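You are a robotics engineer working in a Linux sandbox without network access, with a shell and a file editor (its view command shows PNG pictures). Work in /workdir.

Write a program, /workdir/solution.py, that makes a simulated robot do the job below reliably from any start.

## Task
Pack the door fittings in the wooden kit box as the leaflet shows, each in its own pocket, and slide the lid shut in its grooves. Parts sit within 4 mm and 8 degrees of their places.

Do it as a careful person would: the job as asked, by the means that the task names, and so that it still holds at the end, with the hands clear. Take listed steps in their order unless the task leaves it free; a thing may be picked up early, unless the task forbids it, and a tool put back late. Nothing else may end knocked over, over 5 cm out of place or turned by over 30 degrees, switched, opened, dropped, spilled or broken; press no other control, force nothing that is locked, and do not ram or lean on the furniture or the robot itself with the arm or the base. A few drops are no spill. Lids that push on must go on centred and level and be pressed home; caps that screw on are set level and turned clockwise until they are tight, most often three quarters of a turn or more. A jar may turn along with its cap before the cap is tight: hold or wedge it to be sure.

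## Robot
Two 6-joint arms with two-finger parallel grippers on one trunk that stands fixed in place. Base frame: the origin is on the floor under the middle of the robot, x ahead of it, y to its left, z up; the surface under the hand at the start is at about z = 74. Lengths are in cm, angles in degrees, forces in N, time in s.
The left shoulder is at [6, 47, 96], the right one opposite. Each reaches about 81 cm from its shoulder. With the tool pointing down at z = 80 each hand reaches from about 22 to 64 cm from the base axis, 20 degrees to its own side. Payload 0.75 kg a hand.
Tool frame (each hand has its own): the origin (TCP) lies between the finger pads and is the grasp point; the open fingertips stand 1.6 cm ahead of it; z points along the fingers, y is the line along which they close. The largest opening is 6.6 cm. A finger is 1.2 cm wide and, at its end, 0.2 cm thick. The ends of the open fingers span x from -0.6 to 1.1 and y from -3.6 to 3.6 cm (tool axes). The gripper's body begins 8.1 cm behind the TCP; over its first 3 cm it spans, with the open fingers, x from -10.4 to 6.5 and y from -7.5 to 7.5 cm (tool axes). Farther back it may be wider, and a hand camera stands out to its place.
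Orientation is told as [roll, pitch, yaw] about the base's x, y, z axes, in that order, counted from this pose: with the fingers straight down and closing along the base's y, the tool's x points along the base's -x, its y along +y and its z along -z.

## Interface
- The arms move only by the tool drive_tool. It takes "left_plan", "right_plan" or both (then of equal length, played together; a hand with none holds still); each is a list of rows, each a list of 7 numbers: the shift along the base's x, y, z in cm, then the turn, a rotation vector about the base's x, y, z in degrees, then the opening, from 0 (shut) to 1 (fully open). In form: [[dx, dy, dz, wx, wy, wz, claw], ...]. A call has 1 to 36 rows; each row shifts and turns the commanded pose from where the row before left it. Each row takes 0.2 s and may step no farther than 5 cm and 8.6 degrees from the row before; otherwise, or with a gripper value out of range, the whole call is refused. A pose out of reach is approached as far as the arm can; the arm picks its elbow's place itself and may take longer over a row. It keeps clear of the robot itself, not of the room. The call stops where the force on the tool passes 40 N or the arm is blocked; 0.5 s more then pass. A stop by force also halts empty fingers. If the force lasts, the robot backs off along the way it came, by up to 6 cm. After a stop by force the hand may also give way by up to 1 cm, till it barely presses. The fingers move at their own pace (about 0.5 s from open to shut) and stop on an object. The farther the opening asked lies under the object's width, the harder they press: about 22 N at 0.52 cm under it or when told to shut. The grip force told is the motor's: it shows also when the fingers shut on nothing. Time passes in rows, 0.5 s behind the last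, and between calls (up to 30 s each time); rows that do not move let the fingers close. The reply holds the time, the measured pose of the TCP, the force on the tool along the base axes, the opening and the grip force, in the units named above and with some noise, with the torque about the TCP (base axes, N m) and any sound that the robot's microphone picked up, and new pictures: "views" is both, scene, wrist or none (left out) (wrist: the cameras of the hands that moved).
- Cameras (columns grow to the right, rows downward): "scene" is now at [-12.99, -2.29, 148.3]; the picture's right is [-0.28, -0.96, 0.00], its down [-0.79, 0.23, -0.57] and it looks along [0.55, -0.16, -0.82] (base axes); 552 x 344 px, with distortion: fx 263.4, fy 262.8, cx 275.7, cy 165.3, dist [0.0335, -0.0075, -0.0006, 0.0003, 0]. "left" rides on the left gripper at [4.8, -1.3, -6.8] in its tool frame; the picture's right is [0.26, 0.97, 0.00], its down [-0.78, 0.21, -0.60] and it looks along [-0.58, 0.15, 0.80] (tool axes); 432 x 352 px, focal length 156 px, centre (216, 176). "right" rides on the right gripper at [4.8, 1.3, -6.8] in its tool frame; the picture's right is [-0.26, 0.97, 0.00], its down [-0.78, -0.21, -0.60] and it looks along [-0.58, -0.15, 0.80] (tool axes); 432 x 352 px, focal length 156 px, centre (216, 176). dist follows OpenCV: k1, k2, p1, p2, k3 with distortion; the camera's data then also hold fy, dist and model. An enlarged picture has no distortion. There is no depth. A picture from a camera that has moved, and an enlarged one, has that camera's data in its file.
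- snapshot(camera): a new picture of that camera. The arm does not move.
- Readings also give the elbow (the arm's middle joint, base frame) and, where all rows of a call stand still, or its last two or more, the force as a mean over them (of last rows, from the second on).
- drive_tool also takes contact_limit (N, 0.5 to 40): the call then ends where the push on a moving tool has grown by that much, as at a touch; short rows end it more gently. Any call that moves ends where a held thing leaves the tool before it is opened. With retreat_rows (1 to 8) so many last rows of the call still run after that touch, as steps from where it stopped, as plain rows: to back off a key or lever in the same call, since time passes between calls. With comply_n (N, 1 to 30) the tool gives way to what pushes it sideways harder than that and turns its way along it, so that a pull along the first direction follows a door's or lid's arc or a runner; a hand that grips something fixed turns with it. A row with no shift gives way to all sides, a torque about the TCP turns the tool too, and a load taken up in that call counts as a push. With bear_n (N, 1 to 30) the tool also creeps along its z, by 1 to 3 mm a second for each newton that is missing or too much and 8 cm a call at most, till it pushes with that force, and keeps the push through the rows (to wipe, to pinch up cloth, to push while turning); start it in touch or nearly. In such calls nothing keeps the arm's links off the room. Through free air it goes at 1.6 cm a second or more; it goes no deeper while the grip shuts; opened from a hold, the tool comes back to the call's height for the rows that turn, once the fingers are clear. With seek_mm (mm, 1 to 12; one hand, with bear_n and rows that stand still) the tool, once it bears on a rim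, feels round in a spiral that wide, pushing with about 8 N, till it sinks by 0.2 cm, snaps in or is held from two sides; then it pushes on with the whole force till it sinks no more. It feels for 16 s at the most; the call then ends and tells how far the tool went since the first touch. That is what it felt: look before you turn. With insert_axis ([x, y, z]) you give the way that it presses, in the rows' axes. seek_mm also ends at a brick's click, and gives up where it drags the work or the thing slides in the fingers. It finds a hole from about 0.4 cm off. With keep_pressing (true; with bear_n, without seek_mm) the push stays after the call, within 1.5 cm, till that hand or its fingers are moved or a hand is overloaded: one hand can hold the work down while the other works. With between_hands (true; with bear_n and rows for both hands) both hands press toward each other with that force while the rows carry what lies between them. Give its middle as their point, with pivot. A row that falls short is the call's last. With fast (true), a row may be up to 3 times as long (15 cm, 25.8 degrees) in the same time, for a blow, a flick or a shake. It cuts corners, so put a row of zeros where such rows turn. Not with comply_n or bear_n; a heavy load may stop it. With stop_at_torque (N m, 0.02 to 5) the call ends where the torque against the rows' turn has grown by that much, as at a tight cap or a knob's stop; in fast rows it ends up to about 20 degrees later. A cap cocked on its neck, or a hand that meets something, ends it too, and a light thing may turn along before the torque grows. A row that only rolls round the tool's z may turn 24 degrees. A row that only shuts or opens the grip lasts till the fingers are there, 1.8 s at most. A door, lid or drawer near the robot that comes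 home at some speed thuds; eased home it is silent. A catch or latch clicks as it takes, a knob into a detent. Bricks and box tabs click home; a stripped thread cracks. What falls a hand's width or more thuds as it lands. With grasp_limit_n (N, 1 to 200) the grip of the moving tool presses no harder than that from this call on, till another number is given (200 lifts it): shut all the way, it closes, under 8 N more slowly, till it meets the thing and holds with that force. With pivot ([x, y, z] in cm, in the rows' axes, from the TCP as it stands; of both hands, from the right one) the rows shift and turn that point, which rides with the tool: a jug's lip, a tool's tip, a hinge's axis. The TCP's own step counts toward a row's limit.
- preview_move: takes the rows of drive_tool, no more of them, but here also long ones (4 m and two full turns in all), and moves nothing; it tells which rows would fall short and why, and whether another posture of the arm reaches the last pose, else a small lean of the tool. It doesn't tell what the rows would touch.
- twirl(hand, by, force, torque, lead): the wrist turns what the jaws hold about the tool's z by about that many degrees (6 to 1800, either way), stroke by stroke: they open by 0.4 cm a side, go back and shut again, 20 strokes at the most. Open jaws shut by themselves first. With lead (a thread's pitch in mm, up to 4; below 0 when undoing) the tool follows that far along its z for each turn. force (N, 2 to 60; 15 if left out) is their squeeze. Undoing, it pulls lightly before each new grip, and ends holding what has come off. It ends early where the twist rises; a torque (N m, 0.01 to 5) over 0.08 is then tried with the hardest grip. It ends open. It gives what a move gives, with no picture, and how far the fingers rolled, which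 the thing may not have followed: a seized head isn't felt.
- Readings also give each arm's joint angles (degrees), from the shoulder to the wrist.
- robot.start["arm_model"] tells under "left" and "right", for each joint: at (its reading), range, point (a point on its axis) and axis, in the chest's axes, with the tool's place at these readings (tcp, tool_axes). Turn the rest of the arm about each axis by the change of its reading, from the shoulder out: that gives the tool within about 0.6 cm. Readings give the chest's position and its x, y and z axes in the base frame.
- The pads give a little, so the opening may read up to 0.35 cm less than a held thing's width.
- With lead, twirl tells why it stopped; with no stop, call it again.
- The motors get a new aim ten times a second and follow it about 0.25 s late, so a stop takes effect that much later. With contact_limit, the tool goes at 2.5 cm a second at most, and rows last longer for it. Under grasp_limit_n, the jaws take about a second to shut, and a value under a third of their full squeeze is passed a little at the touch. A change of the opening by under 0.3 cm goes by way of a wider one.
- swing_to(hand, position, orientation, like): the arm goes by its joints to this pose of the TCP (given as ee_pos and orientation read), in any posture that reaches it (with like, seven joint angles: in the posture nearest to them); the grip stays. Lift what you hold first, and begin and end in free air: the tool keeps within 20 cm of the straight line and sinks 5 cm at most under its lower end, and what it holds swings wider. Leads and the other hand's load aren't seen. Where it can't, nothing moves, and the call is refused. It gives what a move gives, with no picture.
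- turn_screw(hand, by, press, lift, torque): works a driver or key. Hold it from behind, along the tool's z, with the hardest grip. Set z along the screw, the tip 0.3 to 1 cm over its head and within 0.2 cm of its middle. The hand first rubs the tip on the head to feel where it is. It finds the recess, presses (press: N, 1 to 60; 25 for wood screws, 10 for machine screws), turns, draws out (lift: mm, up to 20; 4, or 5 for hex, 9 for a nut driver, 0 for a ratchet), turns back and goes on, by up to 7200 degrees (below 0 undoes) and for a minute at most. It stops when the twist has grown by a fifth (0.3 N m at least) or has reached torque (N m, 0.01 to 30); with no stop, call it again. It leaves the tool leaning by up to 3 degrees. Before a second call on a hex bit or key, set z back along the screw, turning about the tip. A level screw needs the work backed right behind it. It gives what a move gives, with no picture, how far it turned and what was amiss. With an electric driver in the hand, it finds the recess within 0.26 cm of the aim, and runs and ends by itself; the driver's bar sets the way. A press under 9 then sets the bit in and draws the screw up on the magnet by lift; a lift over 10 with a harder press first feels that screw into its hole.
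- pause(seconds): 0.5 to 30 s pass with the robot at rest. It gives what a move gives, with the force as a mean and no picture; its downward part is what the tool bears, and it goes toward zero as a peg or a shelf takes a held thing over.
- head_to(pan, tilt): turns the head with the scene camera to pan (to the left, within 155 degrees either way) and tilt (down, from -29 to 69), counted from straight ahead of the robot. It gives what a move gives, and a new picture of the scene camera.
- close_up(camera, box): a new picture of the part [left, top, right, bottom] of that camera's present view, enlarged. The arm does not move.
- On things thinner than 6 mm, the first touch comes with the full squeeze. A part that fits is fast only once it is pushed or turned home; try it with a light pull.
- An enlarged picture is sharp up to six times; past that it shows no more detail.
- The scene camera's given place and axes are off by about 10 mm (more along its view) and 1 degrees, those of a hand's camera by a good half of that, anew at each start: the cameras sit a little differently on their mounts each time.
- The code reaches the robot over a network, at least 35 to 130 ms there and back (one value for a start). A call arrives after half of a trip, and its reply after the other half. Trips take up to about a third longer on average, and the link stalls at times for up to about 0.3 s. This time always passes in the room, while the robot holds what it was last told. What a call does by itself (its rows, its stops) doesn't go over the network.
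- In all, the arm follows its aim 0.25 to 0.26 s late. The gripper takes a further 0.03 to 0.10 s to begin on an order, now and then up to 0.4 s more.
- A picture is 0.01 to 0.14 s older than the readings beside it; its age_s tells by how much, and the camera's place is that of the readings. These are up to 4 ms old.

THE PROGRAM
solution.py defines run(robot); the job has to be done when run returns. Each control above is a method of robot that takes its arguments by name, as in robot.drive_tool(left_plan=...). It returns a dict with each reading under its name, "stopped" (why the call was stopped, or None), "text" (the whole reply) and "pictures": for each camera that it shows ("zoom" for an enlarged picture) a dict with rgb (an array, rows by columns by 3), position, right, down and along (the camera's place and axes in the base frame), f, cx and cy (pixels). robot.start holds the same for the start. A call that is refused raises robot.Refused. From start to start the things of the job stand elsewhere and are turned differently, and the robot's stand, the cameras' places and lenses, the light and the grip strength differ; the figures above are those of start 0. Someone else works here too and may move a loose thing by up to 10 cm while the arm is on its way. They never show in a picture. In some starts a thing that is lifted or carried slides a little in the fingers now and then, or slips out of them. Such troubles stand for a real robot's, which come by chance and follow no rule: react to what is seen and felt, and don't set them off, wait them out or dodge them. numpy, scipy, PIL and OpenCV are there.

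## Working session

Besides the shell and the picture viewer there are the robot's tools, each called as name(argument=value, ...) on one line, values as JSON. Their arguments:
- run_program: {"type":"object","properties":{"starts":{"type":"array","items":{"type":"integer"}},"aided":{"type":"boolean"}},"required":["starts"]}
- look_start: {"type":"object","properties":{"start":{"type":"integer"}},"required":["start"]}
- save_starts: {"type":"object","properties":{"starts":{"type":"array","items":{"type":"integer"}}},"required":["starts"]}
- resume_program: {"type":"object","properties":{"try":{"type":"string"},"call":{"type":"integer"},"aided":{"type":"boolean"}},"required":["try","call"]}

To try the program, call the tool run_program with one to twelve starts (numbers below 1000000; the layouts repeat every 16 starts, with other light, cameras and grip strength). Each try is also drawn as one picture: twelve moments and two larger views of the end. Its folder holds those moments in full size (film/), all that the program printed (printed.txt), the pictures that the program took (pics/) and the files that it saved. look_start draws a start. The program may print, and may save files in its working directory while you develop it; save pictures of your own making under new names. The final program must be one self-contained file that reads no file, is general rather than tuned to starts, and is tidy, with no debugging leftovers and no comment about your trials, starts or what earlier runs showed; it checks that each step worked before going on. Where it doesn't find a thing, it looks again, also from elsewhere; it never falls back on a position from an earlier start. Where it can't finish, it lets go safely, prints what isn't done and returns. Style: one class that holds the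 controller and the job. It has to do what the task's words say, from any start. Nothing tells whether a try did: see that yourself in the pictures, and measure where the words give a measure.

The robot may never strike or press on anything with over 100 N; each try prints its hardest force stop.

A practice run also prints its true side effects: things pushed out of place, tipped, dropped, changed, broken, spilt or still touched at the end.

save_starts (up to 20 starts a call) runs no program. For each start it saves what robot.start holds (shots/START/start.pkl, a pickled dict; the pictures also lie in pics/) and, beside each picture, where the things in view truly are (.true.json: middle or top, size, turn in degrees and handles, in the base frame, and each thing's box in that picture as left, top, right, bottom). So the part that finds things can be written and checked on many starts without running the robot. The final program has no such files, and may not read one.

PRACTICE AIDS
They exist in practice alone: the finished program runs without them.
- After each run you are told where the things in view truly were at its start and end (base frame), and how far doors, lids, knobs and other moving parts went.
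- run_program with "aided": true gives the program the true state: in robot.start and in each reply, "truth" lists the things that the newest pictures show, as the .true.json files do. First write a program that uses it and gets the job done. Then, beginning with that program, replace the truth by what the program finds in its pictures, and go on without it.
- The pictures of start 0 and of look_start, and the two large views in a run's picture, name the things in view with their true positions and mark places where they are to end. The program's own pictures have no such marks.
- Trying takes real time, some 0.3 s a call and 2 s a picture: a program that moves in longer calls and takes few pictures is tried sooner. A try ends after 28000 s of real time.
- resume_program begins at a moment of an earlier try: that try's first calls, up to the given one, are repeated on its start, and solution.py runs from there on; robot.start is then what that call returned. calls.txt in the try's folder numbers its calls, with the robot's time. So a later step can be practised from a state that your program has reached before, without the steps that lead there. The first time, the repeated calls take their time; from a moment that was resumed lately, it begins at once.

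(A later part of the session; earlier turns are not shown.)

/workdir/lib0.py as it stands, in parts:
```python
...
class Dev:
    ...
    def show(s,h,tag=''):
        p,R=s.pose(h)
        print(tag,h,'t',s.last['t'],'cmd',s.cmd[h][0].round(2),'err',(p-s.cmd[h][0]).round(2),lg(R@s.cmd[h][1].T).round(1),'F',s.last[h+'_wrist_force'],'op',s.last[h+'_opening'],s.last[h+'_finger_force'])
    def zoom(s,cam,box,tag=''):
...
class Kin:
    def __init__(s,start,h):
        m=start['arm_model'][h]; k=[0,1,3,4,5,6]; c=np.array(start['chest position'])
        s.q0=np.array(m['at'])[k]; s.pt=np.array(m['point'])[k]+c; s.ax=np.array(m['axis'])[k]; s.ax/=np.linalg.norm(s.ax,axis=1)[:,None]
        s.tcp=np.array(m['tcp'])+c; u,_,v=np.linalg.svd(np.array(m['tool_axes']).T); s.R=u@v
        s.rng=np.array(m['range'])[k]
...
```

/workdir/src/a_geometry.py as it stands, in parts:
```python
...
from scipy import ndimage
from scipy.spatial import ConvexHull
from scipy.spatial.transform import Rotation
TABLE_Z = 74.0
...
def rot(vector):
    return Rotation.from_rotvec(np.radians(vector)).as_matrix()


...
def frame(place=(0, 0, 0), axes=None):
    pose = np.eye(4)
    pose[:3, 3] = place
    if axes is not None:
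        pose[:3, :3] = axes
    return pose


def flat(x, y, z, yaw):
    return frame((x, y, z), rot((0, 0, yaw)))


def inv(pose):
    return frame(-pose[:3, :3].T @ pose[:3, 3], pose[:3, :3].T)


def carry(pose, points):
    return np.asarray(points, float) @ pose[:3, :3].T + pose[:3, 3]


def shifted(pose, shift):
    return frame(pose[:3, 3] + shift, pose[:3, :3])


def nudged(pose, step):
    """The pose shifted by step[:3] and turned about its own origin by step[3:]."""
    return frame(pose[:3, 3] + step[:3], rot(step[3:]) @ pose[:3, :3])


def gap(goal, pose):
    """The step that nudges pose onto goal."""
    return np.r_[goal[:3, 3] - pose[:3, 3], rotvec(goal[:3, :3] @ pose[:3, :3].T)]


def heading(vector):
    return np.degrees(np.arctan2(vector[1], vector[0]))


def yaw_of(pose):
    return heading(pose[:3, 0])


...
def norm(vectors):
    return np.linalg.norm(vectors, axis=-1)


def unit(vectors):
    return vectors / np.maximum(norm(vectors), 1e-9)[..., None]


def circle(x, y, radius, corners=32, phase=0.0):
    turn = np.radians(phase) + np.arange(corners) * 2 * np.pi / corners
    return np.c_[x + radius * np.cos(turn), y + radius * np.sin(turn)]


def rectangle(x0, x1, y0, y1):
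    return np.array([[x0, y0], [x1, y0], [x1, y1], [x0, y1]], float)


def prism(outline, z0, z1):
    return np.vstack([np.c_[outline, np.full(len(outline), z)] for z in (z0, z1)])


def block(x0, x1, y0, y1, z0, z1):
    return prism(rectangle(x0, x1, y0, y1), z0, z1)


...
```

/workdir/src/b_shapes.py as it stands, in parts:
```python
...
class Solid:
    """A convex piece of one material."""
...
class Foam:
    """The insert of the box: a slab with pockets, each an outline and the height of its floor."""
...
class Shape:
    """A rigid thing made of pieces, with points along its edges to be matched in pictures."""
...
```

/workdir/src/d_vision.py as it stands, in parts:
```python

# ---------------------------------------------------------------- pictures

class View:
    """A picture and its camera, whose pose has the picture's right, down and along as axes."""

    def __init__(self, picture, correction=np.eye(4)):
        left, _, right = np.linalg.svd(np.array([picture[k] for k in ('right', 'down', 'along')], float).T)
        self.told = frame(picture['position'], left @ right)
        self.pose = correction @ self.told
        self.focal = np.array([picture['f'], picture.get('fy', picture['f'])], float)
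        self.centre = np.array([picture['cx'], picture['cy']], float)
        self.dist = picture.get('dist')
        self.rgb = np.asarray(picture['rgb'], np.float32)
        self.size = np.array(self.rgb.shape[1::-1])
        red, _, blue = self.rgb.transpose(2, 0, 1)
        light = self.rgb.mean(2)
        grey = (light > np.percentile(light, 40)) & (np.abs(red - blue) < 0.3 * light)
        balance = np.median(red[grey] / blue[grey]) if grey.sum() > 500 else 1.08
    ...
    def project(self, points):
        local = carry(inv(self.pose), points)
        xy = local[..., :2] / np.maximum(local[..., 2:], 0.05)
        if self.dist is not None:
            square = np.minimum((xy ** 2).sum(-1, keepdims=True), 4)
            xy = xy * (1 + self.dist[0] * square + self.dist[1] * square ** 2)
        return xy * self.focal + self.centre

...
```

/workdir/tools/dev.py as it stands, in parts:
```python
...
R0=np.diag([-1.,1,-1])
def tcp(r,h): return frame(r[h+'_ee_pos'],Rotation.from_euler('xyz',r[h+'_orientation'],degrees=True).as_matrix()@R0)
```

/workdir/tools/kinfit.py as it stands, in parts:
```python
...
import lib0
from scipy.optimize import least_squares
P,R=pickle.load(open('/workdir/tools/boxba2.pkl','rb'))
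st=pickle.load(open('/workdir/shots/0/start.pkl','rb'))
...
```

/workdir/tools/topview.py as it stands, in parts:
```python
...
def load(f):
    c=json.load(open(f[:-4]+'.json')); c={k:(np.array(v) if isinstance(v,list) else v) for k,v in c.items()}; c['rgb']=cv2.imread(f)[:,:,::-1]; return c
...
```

View /tmp/a.png

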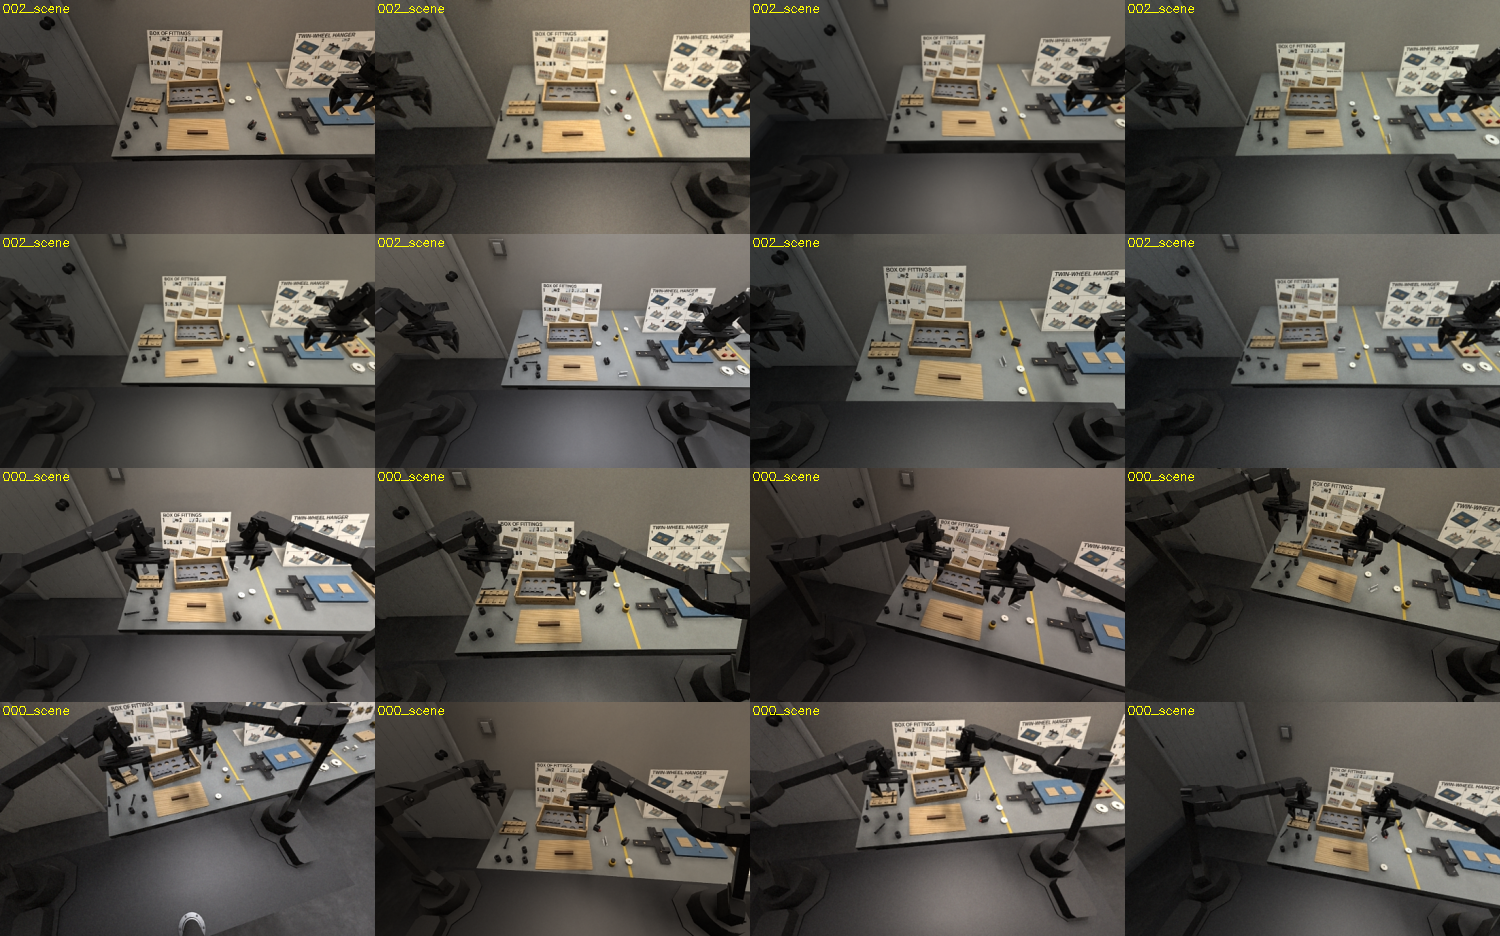

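```bash
cd /workdir
cat > src/c_things.py <<'E'


def box_shape():
    """The box about the middle of its base: x along it, y towards its back wall."""
    pockets = [(circle(x, y, 1.36), 0.8) for x, y in SPACER_SPOTS]
    pockets += [(circle(x, y, 1.76), 1.35) for x, y in DISC_SPOTS]
    pockets += [(circle(10.0, 5.3, 1.61), 0.8), (rectangle(10.04, 12.56, -7.48, -2.96), 0.8),
                (rectangle(-13.6, -1.6, -4.6, -1.82), 0.95)]
    stop = np.array([[-1.86, -1.26], [1.86, -1.26], [1.86, -0.78], [2.88, -0.78],
                     [2.88, 0.78], [1.86, 0.78], [1.86, 1.26], [-1.86, 1.26]])
    pockets += [(stop + [2.2, 0.2], 0.8), (stop * [-1, 1] + [10.4, 0.2], 0.8)]
    for x in SCREW_SPOTS:
        pockets += [(rectangle(x - 0.515, x + 0.515, -1.82, 0.38), 1.62),
                    (rectangle(x - 0.515, x + 0.515, -6.75, -4.6), 1.62),
                    (rectangle(x - 0.88, x + 0.88, -7.54, -6.75), 1.21)]
    walls = [block(-14, 14, 8.5, 9.4, 0, BOX_TOP), block(-14, 14, -9.4, -8.5, 0, LEDGE)]
    for side in (1, -1):
        walls += [block(14 * side, 15 * side, -9.4, 9.4, 0, LEDGE),
                  block(14.55 * side, 15 * side, -9.4, 9.4, LEDGE, BOX_TOP),
                  block(14 * side, 14.55 * side, -6.6, 9.4, LEDGE, BOX_TOP)]
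    return Shape([Solid(wall, 'wood') for wall in walls] + [Foam(14, 8.5, FOAM_TOP, 0.8, pockets)], 0.3)


BOX_TOP, LEDGE, FOAM_TOP = 6.9, 5.6, 2.09
SPACER_SPOTS = [(-11.2 + 4.6 * i, 5.5) for i in range(4)]
DISC_SPOTS = [(1.2, -5.3), (6.3, -5.3)]
SCREW_SPOTS = [-11.8 + 2.8 * i for i in range(4)]
E
cat > src/e_arm.py <<'E'


# ---------------------------------------------------------------- arms

def spins(axis, angles):
    """Turns about one of the three axes, for an array of angles."""
    cos, sin = np.cos(np.radians(angles)), np.sin(np.radians(angles))
    i, j = (axis + 1) % 3, (axis + 2) % 3
    turns = np.zeros(np.shape(angles) + (3, 3))
    turns[..., axis, axis] = 1
    turns[..., i, i], turns[..., i, j], turns[..., j, i], turns[..., j, j] = cos, -sin, sin, cos
    return turns


class Arm:
    """The geometry of an arm, its state, and what has been learned of its errors.

    Its joints are the bearing, the rise of the upper arm, the bend of the elbow, and the roll,
    bend and roll of the wrist. The true joints are the read ones plus offsets. A joint moves only
    when its aim leads it by sag plus or minus play, which is how the friction shows.
    """
    TOOL = np.array([[0.0, 0, 1], [0, 1, 0], [-1, 0, 0]])
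    DOWN = np.diag([-1.0, 1, -1])

    def __init__(self, side, start):
        model = start['arm_model'][side]
        points = np.array(model['point'])
        self.side, self.sign = side, 1 if side == 'left' else -1
        self.shoulder = points[1] + start['chest position']
        self.upper, self.fore = norm(points[3] - points[1]), norm(points[5] - points[3])
        self.hand = norm(model['tcp'] - points[5])
        self.offsets = np.zeros(6)
        self.read(start)
        self.lowest_rise = self.joints[1] - (model['range'][1][1] - model['at'][1])
        self.aim, self.claw = self.joints.copy(), 1.0
        self.lead = np.tile([0.0, 0.2], (6, 1))
        self.lead[1:3] = [[0.0, 0.6], [0.0, 0.4]]
        self.lead_doubt = np.tile(np.diag([0.5, 0.04]), (6, 1, 1))
        self.told_mount = inv(self.pose) @ told_pose(start['pictures'][side])
        self.mount = self.told_mount

    def read(self, reply):
        axes = Rotation.from_euler('xyz', reply[self.side + '_orientation'], degrees=True).as_matrix()
        self.joints = self.inverse(frame(reply[self.side + '_ee_pos'], axes @ self.DOWN))
        self.opening = reply[self.side + '_opening']

    @property
    def pose(self):
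        return self.forward(self.joints + self.offsets)

    @property
    def camera(self):
        return self.pose @ self.mount

    def forward(self, joints):
        bearing, rise, elbow, roll, bend, spin = np.moveaxis(joints, -1, 0)
        upper, fore = spins(2, bearing) @ spins(1, -rise), spins(2, bearing) @ spins(1, elbow - rise)
        hand = fore @ spins(0, roll) @ spins(1, bend) @ spins(0, spin)
        poses = np.tile(np.eye(4), np.shape(bearing) + (1, 1))
        poses[..., :3, :3] = hand @ self.TOOL
        poses[..., :3, 3] = (self.shoulder + self.upper * upper[..., 0] + self.fore * fore[..., 0]
                             + self.hand * hand[..., 0])
        return poses

    def inverse(self, poses):
        """The joints for tool poses; a pose out of reach gives a straight elbow."""
        wrist = poses[..., :3, 3] - self.hand * poses[..., :3, 2] - self.shoulder
        bearing = np.degrees(np.arctan2(wrist[..., 1], wrist[..., 0]))
        elbow = np.arccos(np.clip((norm(wrist) ** 2 - self.upper ** 2 - self.fore ** 2)
                                  / (2 * self.upper * self.fore), -1, 1))
        rise = np.degrees(np.arctan2(wrist[..., 2], norm(wrist[..., :2]))
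                          + np.arctan2(self.fore * np.sin(elbow), self.upper + self.fore * np.cos(elbow)))
        fore = spins(2, bearing) @ spins(1, np.degrees(elbow) - rise)
        hand = np.swapaxes(fore, -1, -2) @ poses[..., :3, :3] @ self.TOOL.T
        rest = np.degrees([elbow, np.arctan2(hand[..., 1, 0], -hand[..., 2, 0]),
                           np.arccos(np.clip(hand[..., 0, 0], -1, 1)),
                           np.arctan2(hand[..., 0, 1], hand[..., 0, 2])])
        return np.stack([bearing, rise, *rest], -1)

    def strain(self, poses):
        """Zero for poses well within reach, one at the border of what may be asked, more beyond."""
        _, rise, elbow, roll, bend, spin = np.moveaxis(self.inverse(poses), -1, 0)
        return np.max([0 * rise, (45 - elbow) / 23, (elbow - 135) / 15, (self.lowest_rise + 9 - rise) / 6,
                       (np.abs(roll) - 50) / 35, (35 - bend) / 20, (bend - 108) / 12,
                       (np.abs(spin) - 140) / 25], axis=0)

    def learn(self, aim, ways, moved):
        """Updates sag and play from where the joints came to rest after being pushed the given ways."""
        self.lead_doubt += np.diag([1.0, 0.05]) * ((0.012 * moved) ** 2 + 1e-4)
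        for joint in np.flatnonzero(ways):
            row, doubt = np.array([1.0, ways[joint]]), self.lead_doubt[joint]
            gain = doubt @ row / (row @ doubt @ row + 0.02 ** 2)
            self.lead[joint] += gain * (aim[joint] - self.joints[joint] - row @ self.lead[joint])
            self.lead_doubt[joint] = doubt - np.outer(gain, row @ doubt)
        self.lead[:, 1] = np.clip(self.lead[:, 1], 0.03, 1.5)


def tool_axes(yaw, lean=0.0):
    """The tool pointing down, turned by yaw; a lean above zero tips the hand towards its camera."""
    return rot((0, 0, yaw)) @ rot((0, -lean, 0)) @ Arm.DOWN


class Calibration:
    """Finds the joint offsets and camera mounts of both arms from their sights of things on the table."""
    PRIOR = np.array([1.2, 1.2, 1.2, 2.0, 2.0, 2.0, 0.6, 0.6, 0.6, 0.7, 0.7, 0.7])
    NOISE = np.array([0.03, 0.03, 0.04, 0.12, 0.12, 0.12])

    def __init__(self, arms):
        self.arms = arms
        self.errors = np.zeros((len(arms), 12))
        self.marks, self.sights, self.mount_sights = [], [], []

    def mark(self, pose):
        """Starts a landmark, a thing that stays where it is for a while."""
        self.marks.append([pose[0, 3], pose[1, 3], yaw_of(pose)])
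        return len(self.marks) - 1

    def place(self, mark):
        x, y, yaw = self.marks[mark]
        return flat(x, y, TABLE_Z, yaw)

    def add(self, arm, mark, fit):
        doubt = 4 * np.linalg.inv(fit.information + 1e-3 * np.eye(6))
        lever = np.eye(6)
        lever[:3, 3:] = np.radians(np.cross(np.eye(3), arm.pose[:3, 3] - fit.pose[:3, 3])).T
        doubt = lever @ doubt @ lever.T + np.diag(self.NOISE ** 2)
        self.sights.append((self.arms.index(arm), mark, arm.joints, inv(fit.pose) @ arm.camera,
                            np.linalg.inv(np.linalg.cholesky(doubt))))

    def misses(self, values):
        errors, marks = values[:self.errors.size].reshape(self.errors.shape), values[self.errors.size:].reshape(-1, 3)
        which, mark, joints, cameras, weights = (np.array(column) for column in zip(*self.sights))
        places = np.array([flat(x, y, TABLE_Z, yaw) for x, y, yaw in marks])
        misses = [(errors / self.PRIOR).ravel(), (marks - self.marks).ravel() / 20]
        for index, arm in enumerate(self.arms):
            mount, own = nudged(arm.told_mount, errors[index, 6:]), which == index
            misses += [weight @ gap(seen, mount) for other, seen, weight in self.mount_sights if other is arm]
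            if own.any():
                seen = places[mark[own]] @ cameras[own] @ inv(mount)
                reckoned = arm.forward(joints[own] + errors[index, :6])
                turn = Rotation.from_matrix(seen[:, :3, :3] @ reckoned[:, :3, :3].transpose(0, 2, 1))
                steps = np.c_[seen[:, :3, 3] - reckoned[:, :3, 3], np.degrees(turn.as_rotvec())]
                misses.append(np.einsum('nij,nj->ni', weights[own], steps).ravel())
        return np.concatenate(misses)

    def solve(self):
        start = np.r_[self.errors.ravel(), np.ravel(self.marks)]
        rough = least_squares(self.misses, start, loss='soft_l1', f_scale=2.5, max_nfev=15)
        self.errors = rough.x[:self.errors.size].reshape(self.errors.shape)
        self.marks = rough.x[self.errors.size:].reshape(-1, 3).tolist()
        for arm, errors in zip(self.arms, self.errors):
            arm.offsets, arm.mount = errors[:6], nudged(arm.told_mount, errors[6:])
E
python3 - <<'E'
import re
s=open('/workdir/src/d_vision.py').read()
s=s.replace('''class View:
    """A picture and its camera, whose pose has the picture's right, down and along as axes."""

    def __init__(self, picture, correction=np.eye(4)):
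        left, _, right = np.linalg.svd(np.array([picture[k] for k in ('right', 'down', 'along')], float).T)
        self.told = frame(picture['position'], left @ right)
        self.pose = correction @ self.told
''','''def told_pose(picture):
    left, _, right = np.linalg.svd(np.array([picture[k] for k in ('right', 'down', 'along')], float).T)
    return frame(picture['position'], left @ right)


class View:
    """A picture and its camera, whose pose has the picture's right, down and along as axes."""

    def __init__(self, picture, pose=None):
        self.pose = told_pose(picture) if pose is None else pose
''')
open('/workdir/src/d_vision.py','w').write(s)
s=open('/workdir/src/a_geometry.py').read()
s=s.replace("from scipy.spatial import ConvexHull","from scipy.optimize import least_squares\nfrom scipy.spatial import ConvexHull")
open('/workdir/src/a_geometry.py','w').write(s)
E
python3 - <<'E'
exec(open('/workdir/tools/dev.py').read())
st,log=pickle.load(open('/workdir/runs/006_start0/log.pkl','rb'))
for h in('left','right'):
    a=Arm(h,st); print(a.joints,st[h+'_joint angles'],a.lowest_rise,a.upper,a.fore,a.hand,gap(a.pose,tcp(st,h))); print(a.told_mount)
    for tag,r,c in log[3:60:12]:
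        if h+'_ee_pos' in r: a.read(r); print(a.joints,r[h+'_joint angles'])
for n in range(16):
    st=pickle.load(open(f'/workdir/shots/{n}/start.pkl','rb')); print(n,[ (Arm(h,st).told_mount[:3,3],Arm(h,st).told_mount[:3,2]) for h in('left','right')]) if n%4==0 else 0
E
```

```text
Traceback (most recent call last):
  File "<stdin>", line 4, in <module>
  File "/workdir/src/e_arm.py", line 39, in __init__
    self.told_mount = inv(self.pose) @ told_pose(start['pictures'][side])
                                                 ~~~~~~~~~~~~~~~~~^^^^^^
KeyError: 'left'
```

```bash
cd /workdir; python3 - <<'E'
exec(open('/workdir/tools/dev.py').read())
_,log=pickle.load(open('/workdir/runs/006_start0/log.pkl','rb'))
st=pickle.load(open(f'/workdir/shots/0/start.pkl','rb'))
for h in('left','right'):
    a=Arm(h,st); print(a.joints,st[h+'_joint angles'],a.lowest_rise,a.upper,a.fore,a.hand,gap(a.pose,tcp(st,h))); print(a.told_mount)
    for tag,r,c in log[3:60:25]+log[-40:-5:14]:
        if h+'_ee_pos' in r: a.read(r); print(a.joints,r[h+'_joint angles'])
np.set_printoptions(precision=3)
for n in range(16):
    st=pickle.load(open(f'/workdir/shots/{n}/start.pkl','rb')); print(n,[ (Arm(h,st).told_mount[:3,3],Arm(h,st).told_mount[:3,2]) for h in('left','right')]) if n%3==0 else 0
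E
```

```text
[-50.32  70.89  71.11   0.08  90.49 -50.22] [50.3, 7.9, 0.0, 82.3, 0.0, 90.5, 50.2] 8.759206268560654 30.58319963640168 30.00436301606818 19.971564785965068 [ 0. -0.  0.  0.  0.  0.]
[[ 0.26 -0.78 -0.58  4.66]
 [ 0.97  0.21  0.15 -1.29]
 [ 0.   -0.6   0.8  -6.8 ]
 [ 0.    0.    0.    1.  ]]
[ -7.93 119.92 108.73  -0.35 101.45  -7.99] [7.9, -41.1, 0.0, 119.9, 0.3, 101.5, 8.0]
[ -7.97 119.92 108.73  -0.35 101.45  -8.03] [7.9, -41.1, 0.0, 119.9, 0.4, 101.5, 7.9]
[ -7.97 119.92 108.73  -0.35 101.45  -8.03] [7.9, -41.1, 0.0, 119.9, 0.4, 101.5, 7.9]
[-58.64  33.17  39.51  -0.01  72.26   0.06] [58.7, 45.6, 0.0, 50.7, 0.0, 72.3, -0.1]
[-56.68  32.39  32.42   0.    91.67   0.02] [56.7, 46.4, 0.0, 43.6, 0.0, 91.8, -0.1]
[-56.25  57.52  83.52   0.21  54.7   -3.63] [56.3, 21.2, 0.0, 94.7, -0.2, 54.8, 3.6]
[59.75 69.79 65.36 -0.04 95.1  59.64] [59.7, 8.9, 0.0, 76.6, 0.0, 95.1, 59.6] 8.73662194723677 30.586902425711568 30.003214827748042 19.981463910334497 [ 0.  0.  0.  0. -0. -0.]
[[-0.26 -0.78 -0.58  4.79]
 [ 0.97 -0.21 -0.15  1.18]
 [-0.   -0.6   0.8  -6.84]
 [ 0.    0.    0.    1.  ]]
[45.52 63.28 97.1  -4.13 41.24 26.89] [45.5, 15.5, 0.0, 108.4, -4.1, 41.2, 26.8]
[53.6  49.73 62.78 -2.04 68.08  1.35] [53.6, 29.0, 0.0, 74.0, -2.0, 68.1, 1.3]
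[51.59 71.78 95.45 -2.45 54.78  2.38] [51.6, 7.0, 0.0, 106.7, -2.4, 54.8, 2.3]
[ 11.32 117.11 110.06  -1.89  95.78  11.13] [11.4, -38.3, 0.0, 121.3, -1.9, 95.8, 11.1]
[ 11.34 117.17 110.08  -1.91  95.74  11.15] [11.4, -38.3, 0.0, 121.3, -1.9, 95.8, 11.1]
[ 11.3  117.18 110.08  -1.91  95.74  11.11] [11.3, -38.4, 0.0, 121.3, -1.9, 95.8, 11.1]
0 [(array([ 4.655, -1.287, -6.802]), array([-0.577,  0.153,  0.802])), (array([ 4.794,  1.177, -6.838]), array([-0.577, -0.152,  0.803]))]
3 [(array([ 4.731, -1.161, -6.761]), array([-0.577,  0.153,  0.802])), (array([ 4.676,  1.209, -6.828]), array([-0.577, -0.152,  0.803]))]
6 [(array([ 4.827, -1.309, -6.781]), array([-0.577,  0.152,  0.803])), (array([ 4.797,  1.36 , -6.858]), array([-0.576, -0.153,  0.803]))]
9 [(array([ 4.667, -1.291, -6.799]), array([-0.576,  0.154,  0.803])), (array([ 4.818,  1.206, -6.862]), array([-0.577, -0.152,  0.803]))]
12 [(array([ 4.745, -1.344, -6.776]), array([-0.577,  0.152,  0.803])), (array([ 4.847,  1.289, -6.839]), array([-0.577, -0.154,  0.802]))]
15 [(array([ 4.725, -1.349, -6.799]), array([-0.575,  0.151,  0.804])), (array([ 4.837,  1.251, -6.807]), array([-0.576, -0.155,  0.802]))]
```

```bash
cd /workdir; cat >> src/c_things.py <<'E'


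def lid_shape():
    corner = np.array([[14.45, 8.5], [14.05, 8.9]])
    board = np.vstack([corner, corner[::-1] * [-1, 1], -corner, -corner[::-1] * [-1, 1]])
    return Shape([Solid(prism(board, 0, 0.6), 'wood'), Solid(block(-4, 4, -0.8, 0.8, 0.6, 2.4), 'walnut')], 0.3)
E
cat > src/h_control.py <<'E'


# ---------------------------------------------------------------- the controller and the job

class Trouble(Exception):
    """A step did not go as it should."""


def eased(length, pace):
    """The parts of a way that are done after each row, with a gentle start and a gentler end."""
    done = [0.0]
    while done[-1] < length:
        done.append(done[-1] + min(pace, 0.4 * pace + done[-1], 0.55 * (length - done[-1]) + 0.06 * pace))
    return np.minimum(np.array(done[1:] or [1.0]) / max(length, 1e-9), 1.0)


class KitPacker:
    """Drives the robot through the job."""

    def __init__(self, robot):
        self.robot = robot
        self.left, self.right = self.arms = [Arm(side, robot.start) for side in ('left', 'right')]
        self.calibration = Calibration(self.arms)

    # ------------------------------------------------------------ moving

    def send(self, arm, aims, **limits):
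        """Leads the arm's aim through rows of joints. Returns why the robot stopped, or None."""
        rows, poses = [], arm.forward(np.vstack([arm.aim, aims]))
        for here, there in zip(poses, poses[1:]):
            step = gap(there, here)
            parts = int(max(norm(step[:3]) / 4.95, norm(step[3:]) / 8.5)) + 1
            rows += [[*map(float, step / parts), arm.claw]] * parts
        arm.aim = aims[-1]
        for first in range(0, len(rows), 36):
            reply = self.robot.drive_tool(**{arm.side + '_plan': rows[first:first + 36]}, **limits)
            for each in self.arms:
                each.read(reply)
            if reply['stopped']:
                arm.aim = arm.joints.copy()
                arm.lead_doubt[:, 0, 0] += 0.5
                return reply['stopped']
        return None

    def follow(self, arm, path, free=True, **limits):
        """Takes the true joints along a path, leading each by its friction, then lets them rest.

        Unless the way is free, something may hold the tool back, and nothing is learned from it.
        """
        sag, play = arm.lead.T
        start, left_at, ways, aims = arm.joints, arm.joints, np.zeros(6), []
        for joints in path - arm.offsets:
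            moving = np.abs(joints - left_at) > STILL
            ways = np.where(moving, np.sign(joints - left_at), ways)
            left_at = np.where(moving, joints, left_at)
            aims.append(joints + sag + ways * play)
        stopped = self.send(arm, np.array(aims + aims[-1:] * 2 + [joints + sag]), **limits)
        if free and not stopped:
            arm.learn(aims[-1], ways, np.abs(joints - start)[1:5].max())
        return stopped

    def line(self, arm, goal, pace=4.5, start=None):
        """True joints along the straight way of the tool to a pose."""
        start = arm.pose if start is None else start
        step = gap(goal, start)
        parts = eased(max(norm(step[:3]), 0.56 * norm(step[3:])), pace)
        return arm.inverse(np.array([nudged(start, part * step) for part in parts]))

    def arc(self, arm, goal, start):
        """True joints along the way on which they all turn evenly and the tool's height changes evenly."""
        ends = arm.inverse(np.array([start, goal]))
        sketch = arm.forward(ends[0] + np.outer(np.linspace(0, 1, 13), ends[1] - ends[0]))
        steps = np.array([gap(b, a) for a, b in zip(sketch, sketch[1:])])
        parts = eased(12 * max(norm(steps[:, :3]).max(), 0.56 * norm(steps[:, 3:]).max()), 4.3)
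        poses = arm.forward(ends[0] + np.outer(parts, ends[1] - ends[0]))
        poses[:, 2, 3] = np.maximum(poses[:, 2, 3], start[2, 3] + parts * (goal[2, 3] - start[2, 3]))
        return arm.inverse(np.array([arm.raised(pose, 0) for pose in poses]))

    def route(self, arm, goal, height):
        """The way up to a height, over, and down to a pose."""
        start, over = arm.raised(arm.pose, height), arm.raised(goal, height)
        legs = [self.line(arm, start, 3.0)] if start[2, 3] > arm.pose[2, 3] + 0.3 else []
        legs.append(self.arc(arm, over, start))
        if over[2, 3] > goal[2, 3] + 0.01:
            legs.append(self.line(arm, goal, 3.0, over))
        return np.vstack(legs)

    def settle(self, arm, goal, within=0.03, tries=5):
        """Brings the tool to rest on a pose nearby."""
        for _ in range(tries):
            miss = gap(goal, arm.pose)
            if max(norm(miss[:3]), 0.08 * norm(miss[3:])) < within:
                return
            stopped = self.follow(arm, self.line(arm, goal, 1.5))
            if stopped:
                raise Trouble(stopped)

    def set_opening(self, arm, opening):
        arm.claw = float(np.clip(opening / 6.6, 0, 1))
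        return self.send(arm, np.array([arm.aim] * 2))

    # ------------------------------------------------------------ looking

    def look(self, arm):
        return View(self.robot.snapshot(camera=arm.side)['pictures'][arm.side], arm.camera)

    def look_closer(self, arm, wide, point, zoom):
        """An enlarged picture around a point of a wide view."""
        half = wide.size / (2 * zoom)
        middle = np.clip(wide.project(point), half, wide.size - half)
        box = [int(round(edge)) for edge in np.r_[middle - half, middle + half]]
        return View(self.robot.close_up(camera=arm.side if arm else 'scene', box=box)['pictures']['zoom'], wide.pose)
E
python3 - <<'E'
s=open('/workdir/src/e_arm.py').read()
s=s.replace('''    def learn(self''','''    def raised(self, pose, height):
        """The pose lifted to at least a height, and drawn in as far as the reach asks."""
        pose = shifted(pose, UP * max(height - pose[2, 3], 0))
        wrist = pose[:3, 3] - self.hand * pose[:3, 2] - self.shoulder
        reach = np.sqrt((0.982 * (self.upper + self.fore)) ** 2 - wrist[2] ** 2)
        return shifted(pose, unit(wrist * [1, 1, 0]) * min(reach - norm(wrist[:2]), 0))

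    def learn(self''')
s=s.replace('''def spins(''','''STILL = np.array([0.012, 0.015, 0.015, 0.05, 0.04, 0.1])


def spins(''')
open('/workdir/src/e_arm.py','w').write(s)
E
cat > tools/build.py <<'E'
# build.py [extra dev file ...] -> solution.py
import sys,glob
parts=[open(f).read() for f in sorted(glob.glob('/workdir/src/[a-z]_*.py'))]+['\n\n'+open(f).read() for f in sys.argv[1:]]
s=''.join(parts); compile(s,'solution.py','exec'); open('/workdir/solution.py','w').write(s); print(s.count('\n'),'lines')
E
mkdir -p exp; cat > exp/rec.py <<'E'
import pickle, time
np.set_printoptions(suppress=True,precision=2,linewidth=170)
class Rec:
    def __init__(s,robot): s.r=robot; s.start=robot.start; s.Refused=robot.Refused; s.log=[]; s.tag=''; s.last=robot.start
    def __getattr__(s,n):
        f=getattr(s.r,n)
        def g(**kw):
            r=f(**kw); s.log.append((s.tag,n,kw,r))
            if 'left_ee_pos' in r: s.last=r
            return r
        return g
    def save(s): pickle.dump((s.start,s.log),open('log.pkl','wb'))
E
cat > exp/e1.py <<'E'
def rough_fingers(op):
    out=[]
    for s in(1,-1):
        y=op/2
        c=np.array([[x,s*(y+dy),z] for z,xs,dys in((2.4,(-1.2,1.7),(-.8,1.)),(-5,(-2.5,3.9),(-.9,3)),(-8,(-2,3.6),(-.9,3.))) for x in xs for dy in dys])
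        out.append(Solid(c,'unknown'))
    return Shape(out,5)
def run(robot):
    R=Rec(robot); k=KitPacker(R); box=box_shape(); lid=lid_shape(); out=open('out.txt','w')
    def say(*a): print(*a,file=out); out.flush()
    def err(a,g,tag): say(tag,a.side,'t',R.last['t'],gap(g,a.pose),'| sag',a.lead[:,0],'play',a.lead[:,1])
    def go(a,g,h,tag=''):
        s=k.follow(a,k.route(a,g,h)); err(a,g,'route '+tag+str(s or ''))
    def fine(a,g):
        for i in range(3):
            m=gap(g,a.pose)
            if max(norm(m[:3]),.08*norm(m[3:]))<.03: break
            k.settle(a,g,tries=1); err(a,g,'  settle')
    data=[]
    try:
        for a in k.arms: go(a,frame((20,45*a.sign,106),tool_axes(0)),105)
        tr=R.head_to(pan=0,tilt=50)['truth']
        T=lambda n:[flat(*t['centre'][:2],74,t['yaw']) for t in tr if n in t['name']]
        marks=[(box,k.calibration.mark(T('kit box')[0])),(lid,k.calibration.mark(T('lid')[0]))]
        L=T('lid')[0][:3,3]
        for a in k.arms:
            az=heading(L-a.shoulder)
            for i,(dx,dy,z,yaw,lean) in enumerate([(0,10,94,-45,10),(6,10,88,-10,15),(2,12,88,-100,0),(4,10,86,-170,-10),(-3,12,86,70,10),(4,8,84,0,-15),(6,6,88,-40,32)]):
                g=frame((L[0]+dx,dy*a.sign,z),tool_axes(az+a.sign*(45+yaw),lean)); g=a.raised(g,0)
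                go(a,g,88); R.tag='cal'; v=k.look(a); fing=(rough_fingers(a.opening),a.pose); s=1 if i<3 else .4
                for sh,m in marks:
                    P=k.calibration.place(m); sp=np.diag([.7,.7,.7,2.5,2.5,2.5])*s
                    for j in range(3): sp[:3,3+j]=np.cross(np.radians(sp[3:,3+j]),P[:3,3]-a.pose[:3,3])
                    F=Fit([v],sh,P,sp,[fing]); say('  fit',m,round(F.share,2),F.found,gap(F.pose,P))
                    if F.share>.6 and F.found>100: k.calibration.add(a,m,F); data.append(('cal',a.side,len(R.log)-1,m,F.pose,a.camera))
                k.calibration.solve(); say('  cal',k.calibration.errors[k.arms.index(a)],np.array(k.calibration.marks).ravel())
            g=frame((L[0]-3,L[1]+6*a.sign,80.5),tool_axes(0)); g=a.raised(g,0); go(a,g,88); fine(a,g)
            for op in(6.6,4.0,2.6,1.0,0):
                k.set_opening(a,op); R.tag='finger'; v=k.look(a); k.look_closer(a,v,carry(a.pose,(0,0,0)),2)
            k.set_opening(a,6.6)
            done=set()
            for t in sorted(tr,key=lambda t:norm(np.array(t['centre'])-a.shoulder)):
                n=t['name']; c=np.array(t['centre'])
                if n in done or 'box' in n or 'lid' in n or (c[1]-L[1])*a.sign<0 or t['foot_top_z'][0]>74.2 or t['tilt']>5: continue
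                done.add(n); az=heading(c-a.shoulder); D=norm((c-a.shoulder)[:2])
                for dy in((-80,0,80) if D<56 else (0,25)):
                    lean=0 if D<56 else np.degrees(np.arcsin(min((D-53)/20,.75)))
                    g=a.raised(frame((c[0],c[1],82.5),tool_axes(az+dy,lean)),0); go(a,g,88,n); fine(a,g)
                    R.tag='part '+n; v=k.look(a); k.look_closer(a,v,c,3)
                    data.append(('part',a.side,len(R.log)-1,t,a.camera))
            go(a,frame((20,45*a.sign,106),tool_axes(0)),92)
        say(k.calibration.errors,k.calibration.misses(np.r_[k.calibration.errors.ravel(),np.ravel(k.calibration.marks)])[30:].std())
        R.tag='scene'; w=View(R.snapshot(camera='scene')['pictures']['scene'])
        for p in[(60,0,76),(36,0,74),(58,24,74),(34,24,74),(58,-33,74),(34,-33,74),(78,0,85)]: k.look_closer(None,w,np.array(p)+[0,L[1],0],4)
        for yaw in(0,90):
            g=frame((25,-20,100),tool_axes(yaw,-35 if yaw==0 else 0)); go(k.right,g,100); R.tag='hand'; w=View(R.snapshot(camera='scene')['pictures']['scene']); k.look_closer(None,w,carry(g,(0,0,-6)),3)
    finally:
        R.save(); pickle.dump((data,k.calibration.errors,k.calibration.marks,[a.mount for a in k.arms]),open('data.pkl','wb'))
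E
python3 tools/build.py exp/rec.py exp/e1.py
```

```text
796 lines
```

run_program(starts=[0,3], aided=true)

```text
start 0: the program ran to its end; ended at 334 s after 187 calls; force stops 0; side effects: none; picture: runs/007_start0/film.png
truly, at the start (base frame, cm): wooden kit box middle [59.1, -4.6, 77.4], turned -87.0 degrees; sliding lid middle [36.0, -5.3, 75.2], turned -91.0 degrees; wall spacer middle [29.4, 29.0, 75.9], turned -141.0 degrees; wall spacer middle [34.7, 28.0, 75.9], turned -63.0 degrees; wall spacer middle [28.2, 12.9, 75.9], turned 19.0 degrees; wall spacer middle [40.1, 25.1, 75.9], turned -42.0 degrees; coach screw middle [54.6, 25.0, 75.2], turned 173.0 degrees; coach screw middle [43.0, 16.6, 74.6], turned 124.0 degrees; coach screw middle [57.6, 32.1, 74.6], turned -91.0 degrees; coach screw middle [60.5, 13.4, 74.6], turned 89.0 degrees; track stop middle [40.0, -32.8, 75.8], turned -47.0 degrees; track stop middle [32.8, -35.4, 75.8], turned -106.0 degrees; anti-jump disc middle [56.2, -25.3, 74.9], turned 16.0 degrees; anti-jump disc middle [58.2, -35.0, 74.9], turned -40.0 degrees; floor guide middle [70.1, -43.5, 75.7], turned -75.0 degrees; wax pot middle [66.6, -24.4, 76.3], turned 95.0 degrees
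truly, at the end (base frame, cm): wooden kit box middle [59.1, -4.6, 77.4], turned -87.0 degrees; sliding lid middle [36.0, -5.3, 75.2], turned -91.0 degrees; wall spacer middle [29.4, 29.0, 75.9], turned -141.0 degrees; wall spacer middle [34.7, 28.0, 75.9], turned -63.0 degrees; wall spacer middle [28.2, 12.9, 75.9], turned 19.0 degrees; wall spacer middle [40.1, 25.1, 75.9], turned -42.0 degrees; coach screw middle [54.6, 25.0, 75.2], turned 173.0 degrees; coach screw middle [43.0, 16.6, 74.6], turned 124.0 degrees; coach screw middle [57.6, 32.1, 74.6], turned -91.0 degrees; coach screw middle [60.5, 13.4, 74.6], turned 89.0 degrees; track stop middle [40.0, -32.8, 75.8], turned -47.0 degrees; track stop middle [32.8, -35.4, 75.8], turned -106.0 degrees; anti-jump disc middle [56.2, -25.3, 74.9], turned 16.0 degrees; wax pot middle [66.6, -24.4, 76.3], turned 95.0 degrees

start 3: the program ran to its end; ended at 354 s after 198 calls; force stops 0; side effects: none; picture: runs/007_start3/film.png
truly, at the start (base frame, cm): wooden kit box middle [55.8, 0.7, 77.4], turned -93.0 degrees; sliding lid middle [34.6, -1.1, 75.2], turned -88.0 degrees; wall spacer middle [40.5, 21.2, 75.9], turned -8.0 degrees; wall spacer middle [63.7, 24.4, 75.9], turned -110.0 degrees; wall spacer middle [31.4, 27.9, 75.9], turned 32.0 degrees; wall spacer middle [29.1, 19.8, 75.9], turned -144.0 degrees; coach screw middle [48.3, 32.5, 76.0], turned -89.0 degrees; coach screw middle [48.4, 29.1, 76.0], turned -89.0 degrees; coach screw middle [44.1, 37.3, 74.6], turned -90.0 degrees; coach screw middle [39.0, 30.1, 74.6], turned -85.0 degrees; track stop middle [33.9, -25.4, 75.8], turned 30.0 degrees; track stop middle [39.9, -24.6, 75.8], turned -73.0 degrees;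 anti-jump disc middle [55.2, -24.8, 74.9], turned 11.0 degrees; anti-jump disc middle [43.8, -36.8, 74.9], turned 167.0 degrees; floor guide middle [29.7, -39.5, 75.7], turned 84.0 degrees; wax pot middle [47.0, -24.5, 76.3], turned 132.0 degrees
truly, at the end (base frame, cm): wooden kit box middle [55.8, 0.7, 77.4], turned -93.0 degrees; sliding lid middle [34.6, -1.1, 75.2], turned -88.0 degrees; wall spacer middle [40.5, 21.2, 75.9], turned -8.0 degrees; wall spacer middle [63.7, 24.4, 75.9], turned -110.0 degrees; wall spacer middle [31.4, 27.9, 75.9], turned 32.0 degrees; wall spacer middle [29.1, 19.8, 75.9], turned -144.0 degrees; coach screw middle [48.3, 32.5, 76.0], turned -89.0 degrees; coach screw middle [48.4, 29.1, 76.0], turned -89.0 degrees; coach screw middle [44.1, 37.3, 74.6], turned -90.0 degrees; coach screw middle [39.0, 30.1, 74.6], turned -85.0 degrees; track stop middle [33.9, -25.4, 75.8], turned 30.0 degrees; track stop middle [39.9, -24.6, 75.8], turned -73.0 degrees; anti-jump disc middle [55.2, -24.8, 74.9], turned 11.0 degrees; anti-jump disc middle [43.8, -36.8, 74.9], turned 167.0 degrees; floor guide middle [29.7, -39.5, 75.7], turned 84.0 degrees; wax pot middle [44.0, -29.0, 76.3], turned 131.0 degrees
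```

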